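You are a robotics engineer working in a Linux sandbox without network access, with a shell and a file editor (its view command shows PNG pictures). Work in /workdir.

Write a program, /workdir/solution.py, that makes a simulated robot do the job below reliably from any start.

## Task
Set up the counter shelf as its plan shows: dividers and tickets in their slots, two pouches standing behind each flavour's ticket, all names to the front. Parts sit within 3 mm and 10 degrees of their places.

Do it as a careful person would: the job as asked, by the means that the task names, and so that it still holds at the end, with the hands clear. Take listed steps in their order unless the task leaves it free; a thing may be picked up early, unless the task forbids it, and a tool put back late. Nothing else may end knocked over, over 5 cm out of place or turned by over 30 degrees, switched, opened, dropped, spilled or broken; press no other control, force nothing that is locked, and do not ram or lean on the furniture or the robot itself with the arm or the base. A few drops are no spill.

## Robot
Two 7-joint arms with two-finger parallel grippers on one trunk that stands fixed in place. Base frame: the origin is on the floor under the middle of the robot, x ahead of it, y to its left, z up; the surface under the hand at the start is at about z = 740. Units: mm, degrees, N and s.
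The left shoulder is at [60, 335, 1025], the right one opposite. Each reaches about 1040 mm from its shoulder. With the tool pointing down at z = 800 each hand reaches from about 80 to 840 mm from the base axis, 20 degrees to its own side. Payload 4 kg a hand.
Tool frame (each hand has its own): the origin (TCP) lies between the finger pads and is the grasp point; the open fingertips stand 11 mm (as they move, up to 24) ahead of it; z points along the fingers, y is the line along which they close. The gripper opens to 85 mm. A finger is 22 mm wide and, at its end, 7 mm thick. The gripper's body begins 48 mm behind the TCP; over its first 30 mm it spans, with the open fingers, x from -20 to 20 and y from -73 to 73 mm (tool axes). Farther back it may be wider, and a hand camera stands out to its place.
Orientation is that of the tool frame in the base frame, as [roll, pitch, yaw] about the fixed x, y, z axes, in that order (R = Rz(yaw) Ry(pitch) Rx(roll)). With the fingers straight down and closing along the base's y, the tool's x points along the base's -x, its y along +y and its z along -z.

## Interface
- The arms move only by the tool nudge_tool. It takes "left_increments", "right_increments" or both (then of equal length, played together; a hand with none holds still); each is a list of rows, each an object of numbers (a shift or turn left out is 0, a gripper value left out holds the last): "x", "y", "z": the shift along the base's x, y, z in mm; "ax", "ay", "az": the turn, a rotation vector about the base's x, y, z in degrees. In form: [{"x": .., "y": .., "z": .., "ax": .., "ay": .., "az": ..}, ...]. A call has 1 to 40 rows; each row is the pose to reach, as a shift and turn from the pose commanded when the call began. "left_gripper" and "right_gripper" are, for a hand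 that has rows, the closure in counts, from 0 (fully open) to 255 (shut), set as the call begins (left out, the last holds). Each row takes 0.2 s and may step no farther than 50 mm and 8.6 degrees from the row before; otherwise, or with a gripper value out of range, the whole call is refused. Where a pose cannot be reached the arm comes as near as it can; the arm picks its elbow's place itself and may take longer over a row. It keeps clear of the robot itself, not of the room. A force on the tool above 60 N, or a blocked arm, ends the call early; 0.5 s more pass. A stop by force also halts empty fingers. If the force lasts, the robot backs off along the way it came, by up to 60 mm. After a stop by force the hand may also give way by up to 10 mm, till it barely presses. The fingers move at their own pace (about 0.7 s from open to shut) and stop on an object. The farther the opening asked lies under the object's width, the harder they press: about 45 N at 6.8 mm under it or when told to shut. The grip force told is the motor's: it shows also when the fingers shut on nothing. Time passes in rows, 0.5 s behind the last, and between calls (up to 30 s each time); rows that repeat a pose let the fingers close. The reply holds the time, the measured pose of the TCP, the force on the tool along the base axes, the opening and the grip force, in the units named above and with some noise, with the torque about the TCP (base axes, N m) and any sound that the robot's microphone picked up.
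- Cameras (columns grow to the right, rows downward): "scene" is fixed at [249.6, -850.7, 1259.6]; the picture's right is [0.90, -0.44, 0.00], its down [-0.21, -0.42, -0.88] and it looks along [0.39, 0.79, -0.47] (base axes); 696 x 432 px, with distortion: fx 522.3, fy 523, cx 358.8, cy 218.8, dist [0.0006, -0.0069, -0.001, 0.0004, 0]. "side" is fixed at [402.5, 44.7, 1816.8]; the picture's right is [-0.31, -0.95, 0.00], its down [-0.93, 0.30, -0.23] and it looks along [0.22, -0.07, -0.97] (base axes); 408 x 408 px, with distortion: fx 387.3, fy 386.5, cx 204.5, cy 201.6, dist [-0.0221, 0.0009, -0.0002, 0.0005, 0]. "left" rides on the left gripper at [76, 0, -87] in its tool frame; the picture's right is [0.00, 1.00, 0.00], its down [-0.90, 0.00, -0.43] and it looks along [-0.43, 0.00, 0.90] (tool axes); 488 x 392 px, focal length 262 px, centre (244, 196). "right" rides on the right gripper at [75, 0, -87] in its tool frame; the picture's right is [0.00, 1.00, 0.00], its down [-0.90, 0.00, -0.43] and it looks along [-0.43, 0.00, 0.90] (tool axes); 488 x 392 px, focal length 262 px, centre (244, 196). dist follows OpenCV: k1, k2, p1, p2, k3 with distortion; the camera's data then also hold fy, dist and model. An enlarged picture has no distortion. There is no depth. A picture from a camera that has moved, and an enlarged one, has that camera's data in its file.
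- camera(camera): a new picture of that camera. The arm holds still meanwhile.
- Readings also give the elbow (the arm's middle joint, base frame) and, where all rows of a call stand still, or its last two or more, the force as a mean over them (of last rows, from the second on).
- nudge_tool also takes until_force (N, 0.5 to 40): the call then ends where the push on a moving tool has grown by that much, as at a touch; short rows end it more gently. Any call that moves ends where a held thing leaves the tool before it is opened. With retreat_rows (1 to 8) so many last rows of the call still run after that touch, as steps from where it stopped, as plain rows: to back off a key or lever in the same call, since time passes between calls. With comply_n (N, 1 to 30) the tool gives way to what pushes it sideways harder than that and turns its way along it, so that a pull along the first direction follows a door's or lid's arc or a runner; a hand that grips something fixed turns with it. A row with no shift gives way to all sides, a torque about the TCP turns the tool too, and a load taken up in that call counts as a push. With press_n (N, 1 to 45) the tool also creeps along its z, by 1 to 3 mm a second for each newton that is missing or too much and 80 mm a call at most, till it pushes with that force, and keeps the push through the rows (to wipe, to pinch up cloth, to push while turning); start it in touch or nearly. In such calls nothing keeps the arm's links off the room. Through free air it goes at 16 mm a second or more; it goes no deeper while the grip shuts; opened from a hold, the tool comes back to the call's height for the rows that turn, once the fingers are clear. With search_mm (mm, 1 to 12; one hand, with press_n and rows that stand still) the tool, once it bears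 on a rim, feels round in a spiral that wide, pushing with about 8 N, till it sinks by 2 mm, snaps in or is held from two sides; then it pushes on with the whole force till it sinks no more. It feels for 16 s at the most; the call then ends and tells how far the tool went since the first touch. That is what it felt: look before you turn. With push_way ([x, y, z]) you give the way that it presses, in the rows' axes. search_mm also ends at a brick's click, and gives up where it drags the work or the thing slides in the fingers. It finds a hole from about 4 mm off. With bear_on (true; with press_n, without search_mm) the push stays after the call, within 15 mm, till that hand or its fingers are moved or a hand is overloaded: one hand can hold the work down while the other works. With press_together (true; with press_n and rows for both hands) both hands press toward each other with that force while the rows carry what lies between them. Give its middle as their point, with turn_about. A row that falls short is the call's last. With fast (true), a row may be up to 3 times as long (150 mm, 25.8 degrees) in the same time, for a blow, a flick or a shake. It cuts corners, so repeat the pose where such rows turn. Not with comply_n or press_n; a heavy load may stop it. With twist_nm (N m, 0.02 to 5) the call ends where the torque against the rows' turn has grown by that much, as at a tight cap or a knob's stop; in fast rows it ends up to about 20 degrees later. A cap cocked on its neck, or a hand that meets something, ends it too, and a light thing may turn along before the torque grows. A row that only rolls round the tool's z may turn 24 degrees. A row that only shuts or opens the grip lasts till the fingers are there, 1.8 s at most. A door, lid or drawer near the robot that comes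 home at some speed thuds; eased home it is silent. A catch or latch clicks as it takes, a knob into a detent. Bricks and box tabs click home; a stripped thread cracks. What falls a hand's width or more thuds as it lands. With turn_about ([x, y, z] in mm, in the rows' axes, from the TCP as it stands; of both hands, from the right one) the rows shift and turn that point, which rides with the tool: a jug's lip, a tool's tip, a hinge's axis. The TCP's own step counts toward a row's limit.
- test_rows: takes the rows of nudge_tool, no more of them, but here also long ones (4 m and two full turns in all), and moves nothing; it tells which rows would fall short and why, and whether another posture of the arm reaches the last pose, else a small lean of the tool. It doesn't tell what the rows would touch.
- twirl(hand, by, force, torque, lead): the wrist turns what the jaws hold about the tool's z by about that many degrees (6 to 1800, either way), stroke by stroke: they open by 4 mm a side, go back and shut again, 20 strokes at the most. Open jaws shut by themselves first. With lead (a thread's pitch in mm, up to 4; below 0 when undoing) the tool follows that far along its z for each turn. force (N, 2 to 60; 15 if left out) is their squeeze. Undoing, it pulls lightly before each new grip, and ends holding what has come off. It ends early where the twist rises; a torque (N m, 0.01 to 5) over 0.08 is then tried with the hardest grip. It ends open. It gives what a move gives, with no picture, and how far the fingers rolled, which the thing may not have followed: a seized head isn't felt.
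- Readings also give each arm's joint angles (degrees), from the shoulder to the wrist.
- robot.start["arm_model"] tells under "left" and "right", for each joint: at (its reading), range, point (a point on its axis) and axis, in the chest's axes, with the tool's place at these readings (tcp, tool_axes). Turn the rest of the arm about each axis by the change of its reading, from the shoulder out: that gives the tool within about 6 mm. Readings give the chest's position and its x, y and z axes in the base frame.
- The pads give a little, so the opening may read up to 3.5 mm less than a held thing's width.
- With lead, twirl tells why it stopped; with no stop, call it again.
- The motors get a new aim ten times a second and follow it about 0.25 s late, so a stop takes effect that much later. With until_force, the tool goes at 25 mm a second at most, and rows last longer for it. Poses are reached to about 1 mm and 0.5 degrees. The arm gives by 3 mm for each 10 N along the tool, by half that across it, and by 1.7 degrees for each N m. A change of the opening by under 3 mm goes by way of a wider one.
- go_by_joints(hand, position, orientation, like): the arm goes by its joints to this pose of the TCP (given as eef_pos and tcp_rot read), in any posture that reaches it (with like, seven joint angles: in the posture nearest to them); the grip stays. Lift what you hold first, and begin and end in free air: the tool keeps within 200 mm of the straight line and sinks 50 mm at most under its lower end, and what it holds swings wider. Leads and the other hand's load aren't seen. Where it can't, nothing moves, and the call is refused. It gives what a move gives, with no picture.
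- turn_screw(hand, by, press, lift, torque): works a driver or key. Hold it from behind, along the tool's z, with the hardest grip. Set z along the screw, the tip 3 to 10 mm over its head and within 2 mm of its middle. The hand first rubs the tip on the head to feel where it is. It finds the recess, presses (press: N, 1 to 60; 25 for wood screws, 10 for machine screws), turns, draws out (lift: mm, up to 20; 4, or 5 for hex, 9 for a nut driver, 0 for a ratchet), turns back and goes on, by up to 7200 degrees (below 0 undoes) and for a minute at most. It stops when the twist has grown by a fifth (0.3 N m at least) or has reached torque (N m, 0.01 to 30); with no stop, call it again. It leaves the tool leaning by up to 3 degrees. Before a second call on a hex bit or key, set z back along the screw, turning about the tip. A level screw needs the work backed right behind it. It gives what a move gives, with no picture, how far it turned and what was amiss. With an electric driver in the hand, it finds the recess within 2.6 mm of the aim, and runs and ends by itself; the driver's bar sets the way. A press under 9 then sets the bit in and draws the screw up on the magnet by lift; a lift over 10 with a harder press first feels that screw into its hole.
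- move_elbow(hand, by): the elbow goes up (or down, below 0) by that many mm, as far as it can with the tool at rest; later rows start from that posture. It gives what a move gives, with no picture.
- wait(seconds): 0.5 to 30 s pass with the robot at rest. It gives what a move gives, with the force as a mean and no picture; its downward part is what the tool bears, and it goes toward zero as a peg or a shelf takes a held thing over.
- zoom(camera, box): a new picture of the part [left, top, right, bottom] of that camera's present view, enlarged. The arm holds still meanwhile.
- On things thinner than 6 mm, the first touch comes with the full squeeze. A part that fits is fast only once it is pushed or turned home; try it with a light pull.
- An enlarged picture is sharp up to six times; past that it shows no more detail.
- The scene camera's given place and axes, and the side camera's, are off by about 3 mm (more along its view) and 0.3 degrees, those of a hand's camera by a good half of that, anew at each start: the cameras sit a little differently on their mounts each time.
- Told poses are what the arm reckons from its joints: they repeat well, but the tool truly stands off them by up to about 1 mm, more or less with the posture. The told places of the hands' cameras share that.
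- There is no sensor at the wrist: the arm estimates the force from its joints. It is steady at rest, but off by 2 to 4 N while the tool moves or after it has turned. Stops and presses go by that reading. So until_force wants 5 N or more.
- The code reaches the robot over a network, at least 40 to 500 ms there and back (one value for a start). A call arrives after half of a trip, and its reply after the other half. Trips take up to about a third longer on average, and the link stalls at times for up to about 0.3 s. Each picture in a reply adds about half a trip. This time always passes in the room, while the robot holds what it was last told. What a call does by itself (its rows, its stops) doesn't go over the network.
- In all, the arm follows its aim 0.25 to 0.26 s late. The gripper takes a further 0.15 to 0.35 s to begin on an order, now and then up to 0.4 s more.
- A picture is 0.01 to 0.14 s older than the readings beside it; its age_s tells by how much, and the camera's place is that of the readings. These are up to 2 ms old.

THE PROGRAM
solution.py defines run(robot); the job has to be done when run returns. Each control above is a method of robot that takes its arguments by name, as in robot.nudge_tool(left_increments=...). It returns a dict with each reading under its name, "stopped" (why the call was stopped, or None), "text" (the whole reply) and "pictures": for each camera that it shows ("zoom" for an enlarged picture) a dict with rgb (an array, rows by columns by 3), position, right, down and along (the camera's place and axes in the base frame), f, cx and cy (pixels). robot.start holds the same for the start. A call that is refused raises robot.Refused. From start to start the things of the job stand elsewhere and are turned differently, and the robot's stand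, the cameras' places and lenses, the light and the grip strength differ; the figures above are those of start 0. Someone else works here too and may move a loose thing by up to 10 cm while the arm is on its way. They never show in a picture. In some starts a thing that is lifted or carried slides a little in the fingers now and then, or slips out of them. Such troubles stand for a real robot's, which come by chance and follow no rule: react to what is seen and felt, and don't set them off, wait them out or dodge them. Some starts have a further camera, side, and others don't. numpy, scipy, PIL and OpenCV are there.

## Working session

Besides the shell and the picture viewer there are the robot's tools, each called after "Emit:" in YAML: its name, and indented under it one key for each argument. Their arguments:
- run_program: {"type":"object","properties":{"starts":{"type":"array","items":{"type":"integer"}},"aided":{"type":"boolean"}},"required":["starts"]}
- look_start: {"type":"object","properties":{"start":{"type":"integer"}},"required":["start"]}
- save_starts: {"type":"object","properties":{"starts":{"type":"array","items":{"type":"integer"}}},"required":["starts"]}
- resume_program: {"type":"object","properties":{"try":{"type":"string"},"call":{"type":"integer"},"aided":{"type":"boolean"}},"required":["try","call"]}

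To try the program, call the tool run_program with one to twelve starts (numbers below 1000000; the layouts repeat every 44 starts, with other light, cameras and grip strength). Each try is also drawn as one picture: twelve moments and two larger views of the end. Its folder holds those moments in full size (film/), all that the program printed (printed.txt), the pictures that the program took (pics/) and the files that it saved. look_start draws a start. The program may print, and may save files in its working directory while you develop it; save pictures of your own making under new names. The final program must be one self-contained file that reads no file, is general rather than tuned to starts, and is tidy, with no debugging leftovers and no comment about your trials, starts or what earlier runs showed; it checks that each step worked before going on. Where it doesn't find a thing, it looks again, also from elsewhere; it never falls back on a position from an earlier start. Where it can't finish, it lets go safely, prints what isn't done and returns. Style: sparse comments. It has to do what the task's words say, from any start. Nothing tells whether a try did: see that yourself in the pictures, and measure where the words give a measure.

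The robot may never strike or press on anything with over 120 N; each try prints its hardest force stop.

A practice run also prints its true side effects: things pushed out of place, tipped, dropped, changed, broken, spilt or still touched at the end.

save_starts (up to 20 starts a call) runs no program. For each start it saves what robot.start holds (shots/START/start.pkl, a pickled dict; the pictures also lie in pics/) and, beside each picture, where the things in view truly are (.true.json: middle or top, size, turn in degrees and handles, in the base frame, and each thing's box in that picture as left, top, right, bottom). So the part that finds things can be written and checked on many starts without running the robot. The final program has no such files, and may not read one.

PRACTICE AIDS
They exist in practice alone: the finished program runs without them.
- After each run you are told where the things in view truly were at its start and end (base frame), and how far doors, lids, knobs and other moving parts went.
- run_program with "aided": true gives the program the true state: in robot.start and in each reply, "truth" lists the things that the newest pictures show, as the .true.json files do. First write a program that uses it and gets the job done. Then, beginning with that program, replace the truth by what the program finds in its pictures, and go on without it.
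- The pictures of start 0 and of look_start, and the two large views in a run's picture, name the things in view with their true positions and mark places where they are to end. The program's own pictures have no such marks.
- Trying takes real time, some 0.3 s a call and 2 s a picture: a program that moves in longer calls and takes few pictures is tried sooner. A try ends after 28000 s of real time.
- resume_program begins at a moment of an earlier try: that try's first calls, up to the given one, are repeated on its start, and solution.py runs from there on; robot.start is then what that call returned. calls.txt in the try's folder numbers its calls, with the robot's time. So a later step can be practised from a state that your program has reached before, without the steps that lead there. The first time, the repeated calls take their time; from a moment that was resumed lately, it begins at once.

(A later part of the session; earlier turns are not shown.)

```bash
cd /workdir/dev && cat p3_vision.py
```

```text
# ---------------------------------------------------------------- vision

WOOD = np.array([150, 116, 80], np.float32)
LEAST_TINTS, TINT_STEPS = np.float32([2.8, -0.6, -0.8]), np.float32([0.12, 0.014, 0.014])
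TINT_COUNTS = (24, 115, 150)
Fit = namedtuple('Fit', 'pose support count')


def tints(rgb):
    red, green, blue = np.moveaxis(np.log(rgb + 12), -1, 0)
    return np.stack([np.log(rgb.mean(-1) + 12), red - green, green - blue], -1)


def balance(rgb):
    """The gains that give the table, which fills most of the picture, its known colour."""
    colours = rgb.reshape(-1, 3)
    _, red, yellow = tints(colours).T
    wooden = (red > 0.06) & (yellow > 0.15)
    return WOOD / np.median(colours[wooden], 0) if wooden.mean() > 0.02 else np.float32(1)


@functools.cache
def colour_chart():
    """The likelihood of each ink over a grid of tints, in light and, for the loose things, in shade."""
    grid = np.moveaxis(np.indices(TINT_COUNTS, np.float32), 0, -1) * TINT_STEPS + LEAST_TINTS
    chart = np.zeros(TINT_COUNTS + (len(COLOURS),), np.float32)
    for name, values in COLOURS.items():
        mean, spreads = np.float32(values).reshape(2, 3)
        scaling = np.float32(turn('x', np.degrees(np.arctan2(mean[2], mean[1])))[:3, :3] / spreads)
        for share, *offset in LIGHTINGS[:1] if name in GROUNDS else LIGHTINGS:
            scaled = (grid - mean - np.float32(offset)) @ scaling
            chart[..., INK[name]] += share * (1 + dot(scaled, scaled) / 5) ** -4 * np.sqrt(5e-4 / spreads.prod())
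    return chart.reshape(-1, len(COLOURS))


def likeness(rgb):
    """How likely each colour is under each ink (last axis)."""
    cells = np.moveaxis((tints(rgb) - LEAST_TINTS) / TINT_STEPS + 0.5, -1, 0).astype(int)
    return colour_chart()[np.ravel_multi_index(cells, TINT_COUNTS, mode='clip')]


class View:
    """A picture with its camera's pose and the parts of the robot that may hide things."""

    def __init__(self, picture, pose, gain, robot):
        self.rgb = cv2.GaussianBlur(picture['rgb'].astype(np.float32) * gain, (0, 0), 0.7)
        self.pose, self.robot = pose, robot
        self.focal, self.centre = picture['f'], np.array([picture['cx'], picture['cy']]) - 0.5
        self.size = np.array(self.rgb.shape[1::-1])

    @property
    def eye(self):
        return self.pose[:3, 3]

    def project(self, points):
        local = (points - self.eye) @ self.pose[:3, :3]
        depth = np.maximum(local[..., 2], 1)
        return local[..., :2] / depth[..., None] * self.focal + self.centre, depth

    def rays(self, pixels):
        return np.c_[(pixels - self.centre) / self.focal, np.ones(len(pixels))] @ self.pose[:3, :3].T

    def contains(self, pixels):
        return ((pixels >= 3) & (pixels < self.size - 4)).all(-1)

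    def sample(self, pixels):
        flat = pixels.astype(np.float32).reshape(len(pixels), -1, 2)
        found = cv2.remap(self.rgb, flat, None, cv2.INTER_LINEAR, borderMode=cv2.BORDER_REPLICATE)
        return found.reshape(pixels.shape[:-1] + (3,))

    def sees(self, points, cover):
        seen = self.contains(self.project(points)[0])
        seen[seen] = (self.robot + cover).hit(self.eye, points[seen] - self.eye) > 1
        return seen

    def visible_outline(self, shape, pose, cover):
        outline = shape.outline
        sight = unit(apply(inv(pose), self.eye) - outline.points)
        printed = dot(outline.normals, outline.beyond) < -0.99
        chosen = np.nonzero((dot(outline.normals, sight) > 0.3 * printed)
                            & (dot(outline.beyond, sight) <= 0))[0]
        if shape.hollow:
            cover = cover + shape.boxes.at(pose).grown(-0.2)
        return chosen[self.sees(apply(pose, outline.points[chosen]), cover)]

    def find_edges(self, shape, pose, chosen, reach):
        """For outline points: the plane through the eye and the edge seen near each, and its worth."""
        outline, each = shape.outline, np.arange(len(chosen))
        points = apply(pose, outline.points[chosen])
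        pixels, depth = self.project(points)
        along = unit(self.project(points + outline.tangents[chosen] @ pose[:3, :3].T)[0] - pixels)
        stride = np.clip(reach * self.focal / depth / 12, 0.6, 4)[:, None]
        outward = np.c_[-along[:, 1], along[:, 0]] * stride
        across = pixels[:, None] + np.arange(-17, 18)[:, None] * outward[:, None]
        beside = np.arange(-2, 3)[:, None] * (along * np.maximum(stride, 1))[:, None, None]
        profile = self.sample(across[:, :, None] + beside).mean(2)

        before, after = profile[:, 2:-6] + profile[:, 3:-5], profile[:, 5:-3] + profile[:, 6:-2]
        change = (after - before) / ((after + before) / 2 + 50)
        grey = change.mean(-1)
        contrast = np.sqrt(grey ** 2 + 3 * ((change - grey[..., None]) ** 2).sum(-1))
        slope = norm(after - before, axis=-1)

        alike = likeness(profile)
        own = np.sqrt(alike[each, :, outline.inks[chosen]] / (alike.max(-1) + 0.003))
        own = (own[:, :-3] + own[:, 1:-2] + own[:, 2:-1] + own[:, 3:]) / 4
        inside, outside = own[:, :-7], own[:, 7:]
        worth = np.tanh(np.maximum(contrast[:, 1:-1] - 0.02, 0) / 0.13)
        worth *= 0.1 + 0.4 * inside + 0.6 * np.maximum(inside - outside, 0)
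        worth *= (slope[:, 1:-1] >= slope[:, :-2]) & (slope[:, 1:-1] >= slope[:, 2:])
        mm = np.arange(-12, 13) * stride * (depth / self.focal)[:, None]
        best = (worth * np.exp(-0.7 * (mm / reach) ** 2)).argmax(1)
        left, peak, right = (slope[each, best + k] for k in range(3))
        offset = best - 12 + np.clip((right - left) / (4 * peak - 2 * left - 2 * right + 1e-6), -1, 1)
        pixels = pixels + offset[:, None] * outward
        planes = unit(np.cross(self.rays(pixels), self.rays(pixels + 10 * along)))
        return planes, worth[each, best], depth / self.focal


def fit_outline(views, shape, start, cover, freedom, axes=None, reaches=(6, 4, 2.5, 1.5, 1.5)):
    """Moves a shape onto the edges in the views; freedom is its expected play along and about the axes."""
    if axes is None:
        axes = shift(*apply(start, shape.middle))
    stiffness = np.diag(1 / np.square(freedom))
    step, pose, back = np.zeros(6), start, inv(axes)
    for reach in reaches:
        found = []
        for view in views:
            chosen = view.visible_outline(shape, pose, cover)
            if len(chosen):
                planes, worth, grain = view.find_edges(shape, pose, chosen, reach)
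                doubt = norm(pose[:3, 3] - view.eye) / 600
                trust = 1 / (1 + 4 * grain ** 2 + doubt ** 2 * len(chosen) / 8)
                found.append((shape.outline.points[chosen], planes, planes @ view.eye, worth, grain, trust))
        if not found:
            return Fit(start, 0.0, 0)
        model, planes, levels, worth, grain, trust = map(np.concatenate, zip(*found))
        for scale in (reach, reach / 2, reach / 3, reach / 3):
            points = apply(pose, model)
            misses = dot(points, planes) - levels
            normals = planes @ axes[:3, :3]
            slopes = np.c_[normals, np.radians(np.cross(apply(back, points) - step[:3], normals))]
            weighted = slopes.T * trust * worth / (1 + (misses / (scale + grain / 2)) ** 2) ** 2
            step -= np.linalg.solve(weighted @ slopes + stiffness, weighted @ misses + stiffness @ step)
            pose = axes @ motion(step) @ back @ start
    misses = dot(apply(pose, model), planes) - levels
    agreeing = np.minimum(worth / 0.35, 1) * np.exp(-(misses / (1.1 + grain)) ** 2)
    return Fit(pose, agreeing.mean(), len(model))


def fit_widely(views, shape, start, cover, freedom, stride, axes=None, rounds=1):
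    """Like fit_outline, but also tries starts a stride aside along the first two axes."""
    ways = np.eye(3)[:2] if axes is None else axes[:3, :2].T
    best = Fit(start, -1.0, 0)
    for _ in range(rounds):
        before = best
        for step in itertools.product((0, -stride, stride), repeat=2):
            fit = fit_outline(views, shape, shift(*step @ ways) @ before.pose, cover, freedom, axes,
                              (stride, stride / 2))
            if fit.support > best.support + 0.02:
                best = fit
        if best is before:
            break
    return fit_outline(views, shape, best.pose, cover, freedom, axes, (3, 2, 1.5))


def fit_pads(view, pads, tool):
    outline = pads.outline
    inward = np.cross(outline.normals, outline.tangents) * 0.8
    offsets = np.mgrid[-6:6.1:0.75, -6:6.1:0.75, -10:10.1:2].reshape(3, -1).T @ view.pose[:3, :3].T
    inside, outside = (tints(view.sample(view.project(apply(tool, points) + offsets[:, None])[0]))[..., 0]
                       for points in (outline.points + inward, outline.points - inward))
    behind_tips = outline.points[:, 2] < 0
    best = np.clip(inside - outside, -1, 0.8)[:, behind_tips].sum(1).argmax()
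    return fit_outline([view], pads, shift(*offsets[best]) @ tool, Boxes(),
                       (10, 10, 20, 0.05, 0.05, 3), view.pose, (1.5, 1, 1))


class Evidence:
    """For each pixel of a view and each ink: how much better than the background it explains the pixel."""

    def __init__(self, view, table):
        self.view = view
        self.columns, rows = view.size // 2
        self.rays = view.rays(np.mgrid[:rows, :self.columns].reshape(2, -1)[::-1].T * 2 + 0.5)
        small = cv2.resize(view.rgb[:2 * rows, :2 * self.columns], None, fx=0.5, fy=0.5)
        self.alike = likeness(small.reshape(-1, 3))
        self.free = view.robot.hit(view.eye, self.rays)
        anything, on_table = self.alike.max(1), np.isfinite(table.hit(view.eye, self.rays))
        self.alike[:, [INK['steel'], INK['walnut']]] += 0.08 * anything[:, None]
        self.rival = np.where(on_table, self.alike[:, INK['wood']], anything) + 0.12 * anything + 0.003

    def add(self, boxes, colours=COLOURS):
        """Makes boxes part of the background, as far as they show one of the colours."""
        depth = boxes.hit(self.view.eye, self.rays)
        shown = np.nonzero(depth < self.free)[0]
        alike = self.alike[shown][:, [INK[colour] for colour in colours]].max(1)
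        self.rival[shown] = np.maximum(self.rival[shown], 1.12 * alike)
        self.free = np.minimum(self.free, depth + 6)

    def gain(self, cells, inks):
        return np.clip(np.log((self.alike[cells, inks] + 0.002) / self.rival[cells]), -2, 2) / 2

    def score(self, skin, poses):
        """The evidence for a skin at each pose, and the area seen."""
        scores, view = np.zeros((2, len(poses))), self.view
        pixels, depth = view.project(poses[:, :3, 3])
        margin = norm(skin.points, axis=1).max() * view.focal / depth[:, None]
        shown = (abs(pixels - view.size / 2) < view.size / 2 + margin).all(1)
        turns = poses[shown, :3, :3].transpose(0, 2, 1)
        points = skin.points @ turns + poses[shown, None, :3, 3]
        pixels, depth = view.project(points)
        seen = view.contains(pixels)
        cells = ((pixels + 0.5) / 2).astype(int)
        cells = (cells[..., 1] * self.columns + cells[..., 0]) * seen
        sight = turns @ unit(view.eye - points.mean(1))[..., None]
        areas = np.maximum(sight[..., 0] @ skin.normals.T, 0) * skin.areas
        areas *= seen & (depth < self.free[cells])
        scores[:, shown] = dot(areas, self.gain(cells, skin.inks)), areas.sum(1)
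        return scores

    def proposals(self, shape, floors, count, rng):
        """Resting poses that put some patch of the skin on a pixel of its colour."""
        skin, stances = shape.skin, np.array([shape.resting(stance, 0) for stance in shape.stances])
        poses = motion(rng.uniform(0, 360, (count, 1)) * np.eye(6)[5]) @ rng.choice(stances, count)
        patches, cells = rng.integers(len(skin.inks), size=count), np.zeros(count, int)
        for ink in np.unique(skin.inks):
            chance = np.maximum(self.gain(slice(None), ink), 0.01) ** 2 * (self.rays[:, 2] < -0.25)
            chance = np.cumsum(chance * (self.free > 150), dtype=float)
            chosen = skin.inks[patches] == ink
            cells[chosen] = np.searchsorted(chance, rng.uniform(0, chance[-1], chosen.sum()))
        rays, eye = self.rays[cells], self.view.eye
        poses[:, 2, 3] += TABLE_Z + rng.choice(floors, count)
        points = dot(poses[:, :3, :3], skin.points[patches, None]) + poses[:, :3, 3]
        poses[:, :3, 3] += eye + rays * (points[:, 2:] - eye[2]) / rays[:, 2:] - points
        return poses[dot(dot(poses[:, :3, :3], skin.normals[patches, None]), rays) < 0]


def varied(poses, middles, scores, count):
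    """The indices of good poses, sparing those much like a better one."""
    order = np.argsort(-scores)[:900]
    apart, turns = cdist(middles[order], middles[order]), poses[order, :3, :3].reshape(-1, 9)
    same_spot = np.tril(apart < 50, -1)
    same_pose = same_spot & (apart < 15) & (turns @ turns.T > 2.75)
    ranks = (1 + np.arange(len(order))) * (1 + same_spot.sum(1)) * (1 + same_pose.sum(1) * 40 / count) ** 2
    return order[np.argsort(ranks)[:count]]


def search(shape, evidences, rng):
    """The poses at which a shape's colours fit the views best."""
    floors = (0,) if shape.hollow else (0, 0, 4, 10, 20, 45)
    poses = np.concatenate([evidence.proposals(shape, floors, max(1500, 6000 // len(evidences)), rng)
                            for evidence in evidences])
    patches = rng.permutation(len(shape.skin.inks))[:140]
    skin = Skin(*(part[patches] for part in shape.skin))
    for spread, kept in ((12, 150), (9, 100), (7, 80), (5, 60), (4, 50), (3, 40), (2, 30), (0, 7)):
        middles = poses[:, :3, :3] @ shape.middle + poses[:, :3, 3]
        scores = sum(evidence.score(skin, poses)[0] for evidence in evidences)
        scores -= abs(scores) * np.interp(shape.lowest(poses) - TABLE_Z, (15, 55, 110), (0, 0.15, 1))
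        best = varied(poses, middles, scores, kept)
        if not spread or not len(best):
            return list(poses[best])
        parents = np.repeat(best, 8)
        steps = rng.normal(0, spread, (len(parents), 6)) * (0.7, 0.7, 0.5, 1.2, 1.2, 1.2)
        steps[::8] = 0
        steps[::1 if shape.hollow else 2, 2:5] = 0
        poses = poses[parents]
        poses[:, :3, 3] -= middles[parents]
        poses = motion(steps) @ poses
        poses[:, :3, 3] += middles[parents]
        poses[:, 2, 3] += np.maximum(TABLE_Z - shape.lowest(poses), 0)
```

```bash
cd /workdir/dev && cat p4_arm.py
```

```text
# ---------------------------------------------------------------- arms

FORWARD = turn('x', 180)
UPPER_ARM, FOREARM, WRIST_TO_TCP = 421.0, 314.4, 309.5
FULLY_OPEN = 85.2


class Setback(Exception):
    """A step didn't work as planned."""


def swing_and_twist(pose):
    """The tool's lean from straight down, and its turn from having the camera ahead."""
    z = pose[:3, 2]
    swing = unit(np.cross(-UP, z)) * angle(-UP, z)
    x = Rotation.from_rotvec(-swing, degrees=True).apply(pose[:3, 0])
    return swing, np.degrees(np.arctan2(x[1], x[0]))


def camera_pose(picture):
    pose = shift(*picture['position'])
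    axes = np.c_[picture['right'], picture['down'], picture['along']]
    pose[:3, :3] = Rotation.from_matrix(axes).as_matrix()
    return pose


class Rig:
    """The robot and its latest readings."""

    def __init__(self, robot):
        self.robot, self.reading = robot, robot.start
        self.arms = left, right = Arm(self, 'left'), Arm(self, 'right')
        left.other, right.other = right, left

    def call(self, control, **arguments):
        try:
            self.reading = getattr(self.robot, control)(**arguments)
        except self.robot.Refused as refusal:
            raise Setback(str(refusal)) from refusal


class Arm:
    def __init__(self, rig, name):
        self.rig, self.name = rig, name
        self.side = 1 if name == 'left' else -1
        start = rig.reading
        shoulder = np.array(start['arm_model'][name]['point'][1])
        self.shoulder = start['chest position'] + shoulder @ np.array(start['chest axes'])
        self.error, self.opening = np.eye(4), FULLY_OPEN
        self.aim = self.pose
        self.other = self.load = self.grasp = None
        self.camera = Camera(self, start['pictures'][name])

    def read(self, what):
        return np.array(self.rig.reading[f'{self.name}_{what}'])

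    @property
    def pose(self):
        return self.error @ shift(*self.read('eef_pos')) @ turn('xyz', self.read('tcp_rot'))

    @property
    def width(self):
        return float(self.read('gripper_width'))

    @property
    def holding(self):
        return self.width > self.opening + 1.2

    @property
    def wound_up(self):
        return abs(self.read('joint angles')[2]) > 45

    def correct(self, correction):
        """Takes in how far the tool is seen to stand off its readings."""
        self.error, self.aim = correction @ self.error, correction @ self.aim

    def joints(self):
        return np.array([self.pose[:3, 3], apply(self.pose, (0, 0, -WRIST_TO_TCP)), self.read('elbow')])

    def boxes(self):
        _, wrist, elbow = self.joints()
        return (hand_boxes(round(self.width)).at(self.pose) + bar(wrist, elbow, 48, 48)
                + bar(elbow, self.shoulder, 50, 50))

    def strain(self, poses):
        """How near poses take the arm to the ends of its joints; inf where beyond."""
        x, z = poses[..., :3, 0], poses[..., :3, 2]
        line = poses[..., :3, 3] - WRIST_TO_TCP * z - self.shoulder
        reach, way = norm(line, axis=-1, keepdims=True), unit(line)
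        along = (UPPER_ARM ** 2 - FOREARM ** 2 + reach ** 2) / (2 * reach)
        rise = np.sqrt(np.maximum(UPPER_ARM ** 2 - along ** 2, 0))
        elbow = along * way + rise * unit(UP - way * way[..., 2:])
        forearm = unit(line - elbow)
        bend = angle(forearm, z)
        roll = angle(forearm - z * dot(forearm, z)[..., None], x)
        level_x = x - (z - UP) * x[..., 2:] / np.minimum(z[..., 2:] - 1, -0.1)
        twist = np.abs(np.degrees(np.arctan2(level_x[..., 1], level_x[..., 0])))
        total = 0
        for value, easy, end in ((reach[..., 0], 670, 729), (reach[..., 0], 380, 280),
                                 (bend, 95, 113), (bend, 45, 16), (roll, 115, 160),
                                 (twist, 130, 160), (elbow[..., 0], 0, -90)):
            used = np.maximum((value - easy) / (end - easy), 0)
            total = total + np.where(used > 1, np.inf, 2 * used ** 2)
        return total

    def raised(self, pose, height):
        """The pose at no less than that height, drawn in where it would be out of reach."""
        pose = shift(z=max(0, height - pose[2, 3])) @ pose
        line = apply(pose, (0, 0, -WRIST_TO_TCP)) - self.shoulder
        excess = norm(line[:2]) - np.sqrt(729 ** 2 - line[2] ** 2)
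        return shift(*-max(excess, 0) * unit(line[:2])) @ pose

    def glide(self, poses, mm=40.0, degrees=7.5):
        """Evenly spaced poses along the legs between poses, without the first."""
        marks = [np.hstack([pose[:3, 3], *swing_and_twist(pose)]) for pose in poses]
        path = []
        for a, b in zip(marks, marks[1:]):
            leg = b - a
            count = int(max(norm(leg[:3]) / mm, (norm(leg[3:6]) + abs(leg[6])) / degrees)) + 1
            for mark in np.linspace(a, b, count + 1)[1:]:
                path.append(motion(mark[:6]) @ turn('z', mark[6]) @ FORWARD)
        return path

    def rows(self, path):
        rows, spin, as_read = [], np.zeros(3), inv(self.error)
        for pose in path:
            step = step_between(as_read @ self.aim, as_read @ pose)
            if norm(step[3:] - spin) > 180:
                step[3:] -= 360 * unit(step[3:])
            spin = step[3:]
            rows.append(dict(zip(('x', 'y', 'z', 'ax', 'ay', 'az'), step.round(3).tolist())))
        return {f'{self.name}_increments': rows}

    def can_follow(self, poses):
        path = self.glide([self.aim, *poses], 200, 30)
        try:
            return 'every row is in reach' in self.rig.robot.test_rows(**self.rows(path))['text']
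        except self.rig.robot.Refused:
            return False

    def follow(self, poses, mm=40.0, **options):
        """Moves through the poses; tells why it was stopped, if it was."""
        path = self.glide([self.aim, *poses, poses[-1]], mm)
        while path:
            part, path = path[:40], path[40:]
            self.rig.call('nudge_tool', **self.rows(part), **options)
            if self.rig.reading['stopped'] or not near(self.pose, part[-1], 6, 3):
                self.aim = self.pose
                return self.rig.reading['stopped'] or 'the arm fell short'
            # The aim follows the readings only in part, as the joints stick by a little.
            drift = motion(step_between(part[-1], self.pose) / 4)
            self.aim = placed(drift @ part[-1], part[-1][:3, 3] + drift[:3, 3])
        return None

    def go(self, *poses, **options):
        stopped = self.follow(poses, **options)
        if stopped:
            raise Setback(f'{self.name} hand: {stopped}')

    def unwind(self, pose):
        """Goes to the pose by the joints, ending with the elbow up and the wrist unwound."""
        self.correct(inv(self.error))
        x, y, _ = apply(pose, (0, 0, -WRIST_TO_TCP)) - self.shoulder
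        angles = Rotation.from_matrix(pose[:3, :3]).as_euler('xyz', degrees=True)
        self.rig.call('go_by_joints', hand=self.name, position=pose[:3, 3].tolist(),
                      orientation=angles.tolist(),
                      like=[float(np.degrees(np.arctan2(-y, x))), 0, 0, 100, 0, 70, 0])
        self.aim = self.pose

    def set_opening(self, width):
        self.opening = max(width, 0)
        counts = int(np.clip(round((FULLY_OPEN - width) / 0.336), 0, 255))
        self.rig.call('nudge_tool', **self.rows([self.aim] * 2), **{f'{self.name}_gripper': counts})


class Camera:
    """The camera on a hand."""

    def __init__(self, arm, picture):
        self.arm, self.gain, self.correction = arm, np.float32(1), np.eye(4)
        self.mount = inv(arm.pose) @ camera_pose(picture)
        self.wide = View(picture, self.mount, self.gain, Boxes())

    def look(self, points=None):
        """A new view, enlarged onto the points if any are given."""
        robot, arm = self.arm.rig.robot, self.arm
        if points is None:
            picture = robot.camera(camera=arm.name)['pictures'][arm.name]
        else:
            size = self.wide.size
            pixels = np.clip(self.wide.project(apply(inv(arm.pose), points))[0], 0, size)
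            half = size / 2 * max((np.ptp(pixels, axis=0) / size).max(), 1 / 6)
            middle = np.clip((pixels.min(0) + pixels.max(0)) / 2, half, size - half)
            box = np.r_[middle - half, middle + half].round().astype(int).tolist()
            picture = robot.zoom(camera=arm.name, box=box)['pictures']['zoom']
        hiding = (arm.boxes() + arm.other.boxes()).grown(1)
        return View(picture, arm.error @ camera_pose(picture) @ self.correction, self.gain, hiding)

    def balanced_look(self):
        """A wide view of the table, which also sets the colour balance of all later views."""
        view = self.look()
        gain = balance(view.rgb)
        view.rgb, self.gain = view.rgb * gain, self.gain * gain
        return view

    def calibrate(self):
        """Finds how the camera sits on its mount, from where it sees the open finger pads."""
        pads, tool = Pads(), self.arm.pose
        view = self.look(apply(tool, pads.outline.points * (1, 1.15, 1.3)))
        view.robot = Boxes()
        fit = fit_pads(view, pads, tool)
        if fit.support > 0.4:
            self.correction = inv(view.pose) @ tool @ inv(fit.pose) @ view.pose

    def facing(self, eye, target):
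        """The easiest pose of the tool that shows the target from the eye, above the fingers."""
        z = unit(target - eye)
        x = unit(np.cross(z, (1, 0, 0.5)))
        sight = shift(*eye)
        sight[:3, :3] = np.c_[x, np.cross(z, x), z]
        tools = np.array([sight @ turn('z', roll) @ turn('x', -12) @ inv(self.mount)
                          for roll in range(0, 360, 10)])
        twists = np.array([swing_and_twist(tool)[1] for tool in tools])
        leans = angle(tools[:, :3, 2], -UP)
        return tools[np.argmin(self.arm.strain(tools).clip(0, 20) + (twists / 150) ** 2 + (leans / 60) ** 2)]
```

```bash
cd /workdir/dev && cat p5_counter.py
```

```text
# ---------------------------------------------------------------- the counter

SLIDING = (10, 10, 0.01, 0.01, 0.01, 10)
TUMBLING = (8, 8, 5, 10, 10, 10)
CAMERA_PLAY = (1.5, 1.5, 1.5, 0.3, 0.3, 0.3)
HELD_FAST = {Plate: (0.7, 0.4, 0.7, 0.3, 0.7, 0.3), Pouch: (2, 0.7, 1, 1, 3, 2)}
SLIPPED = {Plate: (8, 0.4, 8, 0.5, 12, 0.5), Pouch: (8, 0.7, 8, 3, 12, 5)}
FRAME_IN_SHADE = Boxes.spanning(*FRAME_WALLS, (-183, 183, -64, -63, 0, SHELF_Z), (-183, -182, -64, 64, 0, SHELF_Z),
                                (182, 183, -64, 64, 0, SHELF_Z)).grown(2)
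PLAN_COLUMNS = (-160, -95, -32, 31)


class Sighting(namedtuple('Sighting', 'pose edges colour area oddness')):
    """A fitted pose, how well edges and colours bear it out, and the share of the skin in view."""

    @property
    def merit(self):
        return self.edges + max(self.colour, -0.1) / 2 - self.oddness

    @property
    def credible(self):
        return self.merit > 0.55 and self.area > 0.08


class Counter:
    """What is known of the things on the table; a pose of None means not found."""

    def __init__(self):
        self.rng = np.random.default_rng(0)
        self.table = self.front = None
        tray = tray_shape()
        self.card = Thing('plan', Fixture('white', [(-210, 210, 0, 2, 0, 297)]))
        self.frame, self.rack = Thing('frame', frame_shape()), Thing('rack', rack_shape())
        self.fixtures = [self.frame, self.rack, Thing('tray', tray), Thing('tray', tray)]
        self.shapes = {'divider': Divider()}
        for flavour, design in FLAVOURS.items():
            self.shapes[f'{flavour} ticket'] = Ticket(design.ticket)
            self.shapes[f'{flavour} pouch'] = Pouch(design)
        self.order = list(FLAVOURS)
        self.loose = [Thing(name, self.shapes[name]) for name, _ in self.layout()]

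    def layout(self):
        rows = list(zip(ROW_X, self.order))
        return ([('divider', shift(x, DIVIDER_Y, SHELF_Z) @ turn('z', 90)) for x in DIVIDER_X]
                + [(f'{flavour} ticket', shift(x, TICKET_Y, SHELF_Z)) for x, flavour in rows]
                + [(f'{flavour} pouch', shift(x, y, SHELF_Z))
                   for y in (BACK_CELL_Y, FRONT_CELL_Y) for x, flavour in rows])

    def places(self):
        return [Thing(name, self.shapes[name], self.frame.pose @ pose) for name, pose in self.layout()]

    def empty_places(self):
        return [place for place in self.places() if not any(thing.fills(place) for thing in self.loose)]

    def unplaced(self):
        """The things that are found, but not in a place of theirs."""
        places = self.places()
        return [thing for thing in self.loose if thing.pose is not None and not any(map(thing.fills, places))]

    def in_the_way(self, boxes, without=None):
        return [thing for thing in self.known(without)
                if thing in self.loose and thing.boxes().gap(boxes) < 0]

    def in_frame(self):
        """The things in or on the frame, highest first."""
        room = Boxes.spanning((-180, 180, -66, 61, SHELF_Z, 150)).at(self.frame.pose)
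        return sorted(self.in_the_way(room), key=lambda thing: -thing.middle()[2])

    def known(self, without=None):
        return [thing for thing in self.fixtures + self.loose
                if thing.pose is not None and thing is not without]

    def missing(self):
        return [thing for thing in self.fixtures + self.loose if thing.pose is None]

    def boxes(self, without=None):
        return sum((thing.boxes() for thing in self.known(without)), Boxes())

    def obstacles(self, without=None):
        depth, length, _ = self.table.halves[0]
        wall = Boxes.spanning((-length - 200, -length - 30, -500, 2 * depth, -100, 1000)).at(self.front)
        return self.boxes(without) + self.card.boxes().grown(8) + wall + self.table

    def floor(self, point):
        """The height of the flat surface under a point."""
        for fixture in self.fixtures:
            half = fixture.shape.boxes.halves[0]
            if fixture.pose is not None and (abs(apply(inv(fixture.pose), point)) < half)[:2].all():
                return TABLE_Z + 2 * half[2]
        return TABLE_Z

    def settled(self, shape, pose):
        """The nearest pose in which the shape rests flat on what is under it."""
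        up = max((pose[:3, :3] @ stance[2, :3] for stance in shape.stances), key=lambda way: way[2])
        middle = apply(pose, shape.middle)
        levelled = motion(np.r_[middle, unit(np.cross(up, UP)) * angle(up, UP)]) @ shift(*-middle) @ pose
        return shape.resting(levelled, self.floor(middle))

    def find_table(self, views):
        """Finds the table, the middle of its front edge and the plan card that stands on it."""
        grid = np.moveaxis(np.mgrid[0:1500:8, -1200:1200:8, TABLE_Z:TABLE_Z + 1][..., 0], 0, -1)
        wooden = np.zeros(grid.shape[:2], np.uint8)
        for view in views:
            pixels = view.project(grid)[0]
            wooden |= view.contains(pixels) & (likeness(view.sample(pixels)).argmax(-1) == INK['wood'])
        points = grid[cv2.morphologyEx(wooden, cv2.MORPH_OPEN, np.ones((7, 7))) > 0]
        if len(points) < 3000:
            return False
        (x0, y0, _), (x1, y1, _) = np.percentile(points, (0.3, 99.7), axis=0)
        self.table = Boxes.spanning((x0, x1, y0, y1, TABLE_Z - 30, TABLE_Z))
        self.front = shift(x0, (y0 + y1) / 2, TABLE_Z) @ turn('z', -90)
        fits = [fit_outline(views, self.card.shape, self.front @ shift(x, y, 5) @ turn('x', -30),
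                            Boxes(), (40, 40, 0.5, 0.2, 0.2, 5), reaches=(25, 15, 8, 4, 2))
                for x in range(-100, 101, 50) for y in range(500, 751, 40)]
        best = max(fits, key=lambda fit: fit.support)
        self.card.pose = best.pose
        return best.support > 0.4

    def read_plan(self, views):
        """Reads the order of the flavours from the colours of the plan's columns."""
        patch = np.array([(x, 0, z) for x in (-10, 0, 10) for z in (42, 69, 245, 255)])
        bands = [INK[design.band] for design in FLAVOURS.values()]
        votes = np.zeros((len(PLAN_COLUMNS), len(COLOURS)))
        for view, (column, x) in itertools.product(views, enumerate(PLAN_COLUMNS)):
            points = apply(self.card.pose, patch + (x, 0, 0))
            inks = likeness(view.sample(view.project(points)[0])).argmax(-1)
            np.add.at(votes[column], inks, view.sees(points, Boxes()))
        self.order = [list(FLAVOURS)[k] for k in linear_sum_assignment(-votes[:, bands])[1]]

    def anchor(self, arm, view):
        """Takes the error of the arm's pose out of its view, as far as the frame shows it."""
        frame = self.frame
        fit = fit_widely([view], frame.shape, frame.pose, self.boxes(frame), CAMERA_PLAY,
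                         (view.eye[2] - TABLE_Z) / 95, view.pose)
        if fit.count > 80 and fit.support > 0.4:
            correction = frame.pose @ inv(fit.pose)
            view.pose = correction @ view.pose
            arm.correct(correction)
        return view

    def look(self, arm, points):
        return self.anchor(arm, arm.camera.look(points))

    def fit(self, thing, start, views, cover):
        """Fits a thing's outline, as resting flat unless the views speak against that."""
        shape = thing.shape
        if shape.hollow:
            return fit_outline(views, shape, start, cover, SLIDING)
        rest = self.settled(shape, start)
        free = Fit(start, 0.0, 0)
        if shape.distance(rest, start) > 1:
            free = fit_outline(views, shape, start, cover, TUMBLING, reaches=(8, 6, 4, 2.5, 1.5, 1.5))
            rest = self.settled(shape, free.pose)
            if shape.distance(rest, free.pose) > 12:
                return free
        flat = fit_outline(views, shape, rest, cover, SLIDING, reaches=(5, 2.5, 1.5))
        return flat if flat.support >= 0.85 * free.support else free

    def seats(self, shape):
        """The places in the frame and the rack that are made for a shape."""
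        seats = [] if self.rack.pose is None else [self.rack.pose @ slot for slot in shape.slots]
        if self.frame.pose is not None:
            seats += [place.pose for place in self.places() if place.shape is shape]
        return seats

    def oddness(self, thing, pose):
        """How much speaks against a pose before looking: that it floats, pierces or balances."""
        shape = thing.shape
        if shape.hollow:
            return 0.0
        offsets = [inv(seat) @ pose for seat in self.seats(shape)]
        seated = [offset for offset in offsets if abs(offset[1, 1]) > 0.98
                  and (abs(apply(offset, shape.middle) - shape.middle) < (25, 4, 35)).all()]
        flat = shape.distance(pose, self.settled(shape, pose)) < 1
        boxes, give = shape.boxes.at(pose), 5 if isinstance(shape, Pouch) else 1.5
        if seated and flat:
            pierces = self.in_the_way(boxes.grown(1 - give), thing)
            return 2.0 if pierces else 0.1 * (np.trace(seated[0]) < 3.8)
        steady = flat and (isinstance(shape, Pouch) or abs(pose[2, 1]) > 0.9)
        middle = apply(pose, shape.middle)
        gap = min(boxes.gap(self.boxes(thing) + self.table + self.card.boxes()), middle[2] - self.floor(middle))
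        return 0.1 + 0.1 * (not steady) + np.interp(gap, (-give - 10, -give, 4, 8), (0.9, 0, 0, 0.3))

    def judge(self, thing, start, evidences):
        shape, cover, views = thing.shape, self.boxes(thing), [evidence.view for evidence in evidences]
        fit = self.fit(thing, start, views, cover)
        oriented = shape.oriented(fit.pose, views, cover)
        if oriented is not fit.pose:
            fit = self.fit(thing, oriented, views, cover)
        sums = np.zeros(2)
        for evidence in evidences:
            seen = evidence.view.sees(apply(fit.pose, shape.skin.points), cover)
            if seen.any():
                sums += evidence.score(Skin(*(part[seen] for part in shape.skin)), fit.pose[None])[:, 0]
        return Sighting(fit.pose, fit.support, sums[0] / (sums[1] + 1), sums[1] / shape.skin.areas.sum(),
                        self.oddness(thing, fit.pose))

    def explain(self, evidences, things):
        for evidence, thing in itertools.product(evidences, things):
            if thing is self.card:
                evidence.add(thing.boxes().grown(4))
            elif thing.pose is not None:
                evidence.add(thing.boxes(), [thing.shape.colour] if thing.shape.hollow else COLOURS)
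                if thing is self.frame:
                    evidence.add(FRAME_IN_SHADE.at(thing.pose), ('black', 'soot', 'brown'))

    def evidences(self, views, things=()):
        evidences = [Evidence(view, self.table) for view in views]
        self.explain(evidences, [self.card, *things])
        return evidences

    def guesses(self, thing, evidences):
        shape, views = thing.shape, [evidence.view for evidence in evidences]
        starts = search(shape, evidences, self.rng)
        if not shape.hollow:
            return starts + thing.former + self.seats(shape)
        starts = [start @ turn('z', yaw) for start in starts[:2] for yaw in (0, 90, 180, 270)]
        return [fit_widely(views, shape, start, self.boxes(thing), (20, 20, 0.01, 0.01, 0.01, 10),
                           14, rounds=4).pose for start in starts if start[0, 1] > 0.7]

    def find(self, things, evidences, seated=False):
        """Gives poses to those of the things that have none, the clearest sightings first."""
        while lost := {thing.shape: thing for thing in things if thing.pose is None}:
            sightings = [(self.judge(thing, start, evidences), shape) for shape, thing in lost.items()
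                         for start in (self.seats(shape) if seated else self.guesses(thing, evidences))]
            sightings.sort(key=lambda pair: -pair[0].merit)
            least = 0.7 if seated else 0
            found = False
            for sighting, shape in sightings:
                thing = next((thing for thing in things if thing.shape is shape and thing.pose is None), None)
                if (thing and sighting.credible and sighting.merit > least
                        and not (seated and sighting.oddness)
                        and self.judge(thing, sighting.pose, evidences).merit > sighting.merit - 0.12):
                    thing.pose, found, least = sighting.pose, True, max(least, 0.7)
                    self.explain(evidences, [thing])
            if seated or not found:
                return

    def confirm(self, things, evidences, tolerance):
        """Updates the poses that are off by more than the tolerance, and forgets those not borne out."""
        for thing in [thing for thing in things if thing.pose is not None]:
            sighting = self.judge(thing, thing.pose, evidences)
            if sighting.area > 0.12 and sighting.merit < 0.35:
                thing.forget()
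            elif sighting.credible and thing.shape.distance(sighting.pose, thing.pose) > tolerance:
                thing.pose = sighting.pose
        self.explain(evidences, things)

    def take_stock(self, views, tolerance, searching=False):
        evidences = self.evidences(views, [self.frame])
        self.confirm(self.fixtures[1:], evidences, tolerance)
        if searching:
            self.find(self.fixtures, evidences)
        self.confirm(self.loose, evidences, tolerance)
        if searching:
            self.find(self.loose, evidences, seated=True)
            for kind in (Pouch, Plate):
                self.find([thing for thing in self.loose if isinstance(thing.shape, kind)], evidences)

    def sight(self, thing, views):
        """The thing where it was taken to be, unless it shows better nearby, or clearly better elsewhere."""
        evidences = self.evidences(views, self.known(thing))
        nearby = fit_widely(views, thing.shape, thing.pose, self.boxes(thing), SLIDING, 6, rounds=2)
        starts = [thing.pose, nearby.pose, *self.guesses(thing, evidences)]
        sightings = [self.judge(thing, start, evidences) for start in starts]
        sightings[2:] = [other for other in sightings[2:] if other.credible and other.area > sightings[0].area / 2]
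        merits = np.array([sighting.merit for sighting in sightings])
        merits[:2] += 0.2, 0.17
        return sightings[merits.argmax()]

    def close_views(self, thing, arm):
        return [self.look(arm, thing.surroundings(30)), self.look(arm.other, thing.surroundings(50))]

    def look_at(self, thing, arm):
        """Measures a resting thing with the hand close by; forgets its pose if it isn't there."""
        sighting = self.sight(thing, self.close_views(thing, arm))
        if sighting.merit + sighting.oddness < 0.3:
            thing.forget()
            raise Setback(f"the {thing.name} isn't where it was")
        thing.pose = sighting.pose

    def look_at_load(self, arm):
        """Measures how the load sits in the fingers."""
        thing = arm.load
        kind = Pouch if isinstance(thing.shape, Pouch) else Plate
        thing.pose = arm.pose @ inv(arm.grasp.tool)
        views = self.close_views(thing, arm)
        tool, hold, cover = arm.pose, inv(arm.grasp.tool), self.boxes(thing)
        pads = tool @ shift(z=fingertip(arm.width) - 8)
        firm = fit_outline(views, thing.shape, tool @ hold, cover, HELD_FAST[kind], pads, (4, 2.5, 1.5, 1.5))
        slips = [fit_outline(views, thing.shape, pads @ shift(z=z) @ turn('y', tilt) @ inv(pads) @ tool @ hold,
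                             cover, SLIPPED[kind], pads, (8, 6, 4, 2.5, 1.5, 1.5))
                 for z in (0, 7) for tilt in (0, -12, 12)]
        slipped = max(slips, key=lambda fit: fit.support)
        best = slipped if slipped.support > firm.support + 0.08 else firm
        thing.pose, arm.grasp = best.pose, arm.grasp._replace(tool=inv(best.pose) @ tool)
```

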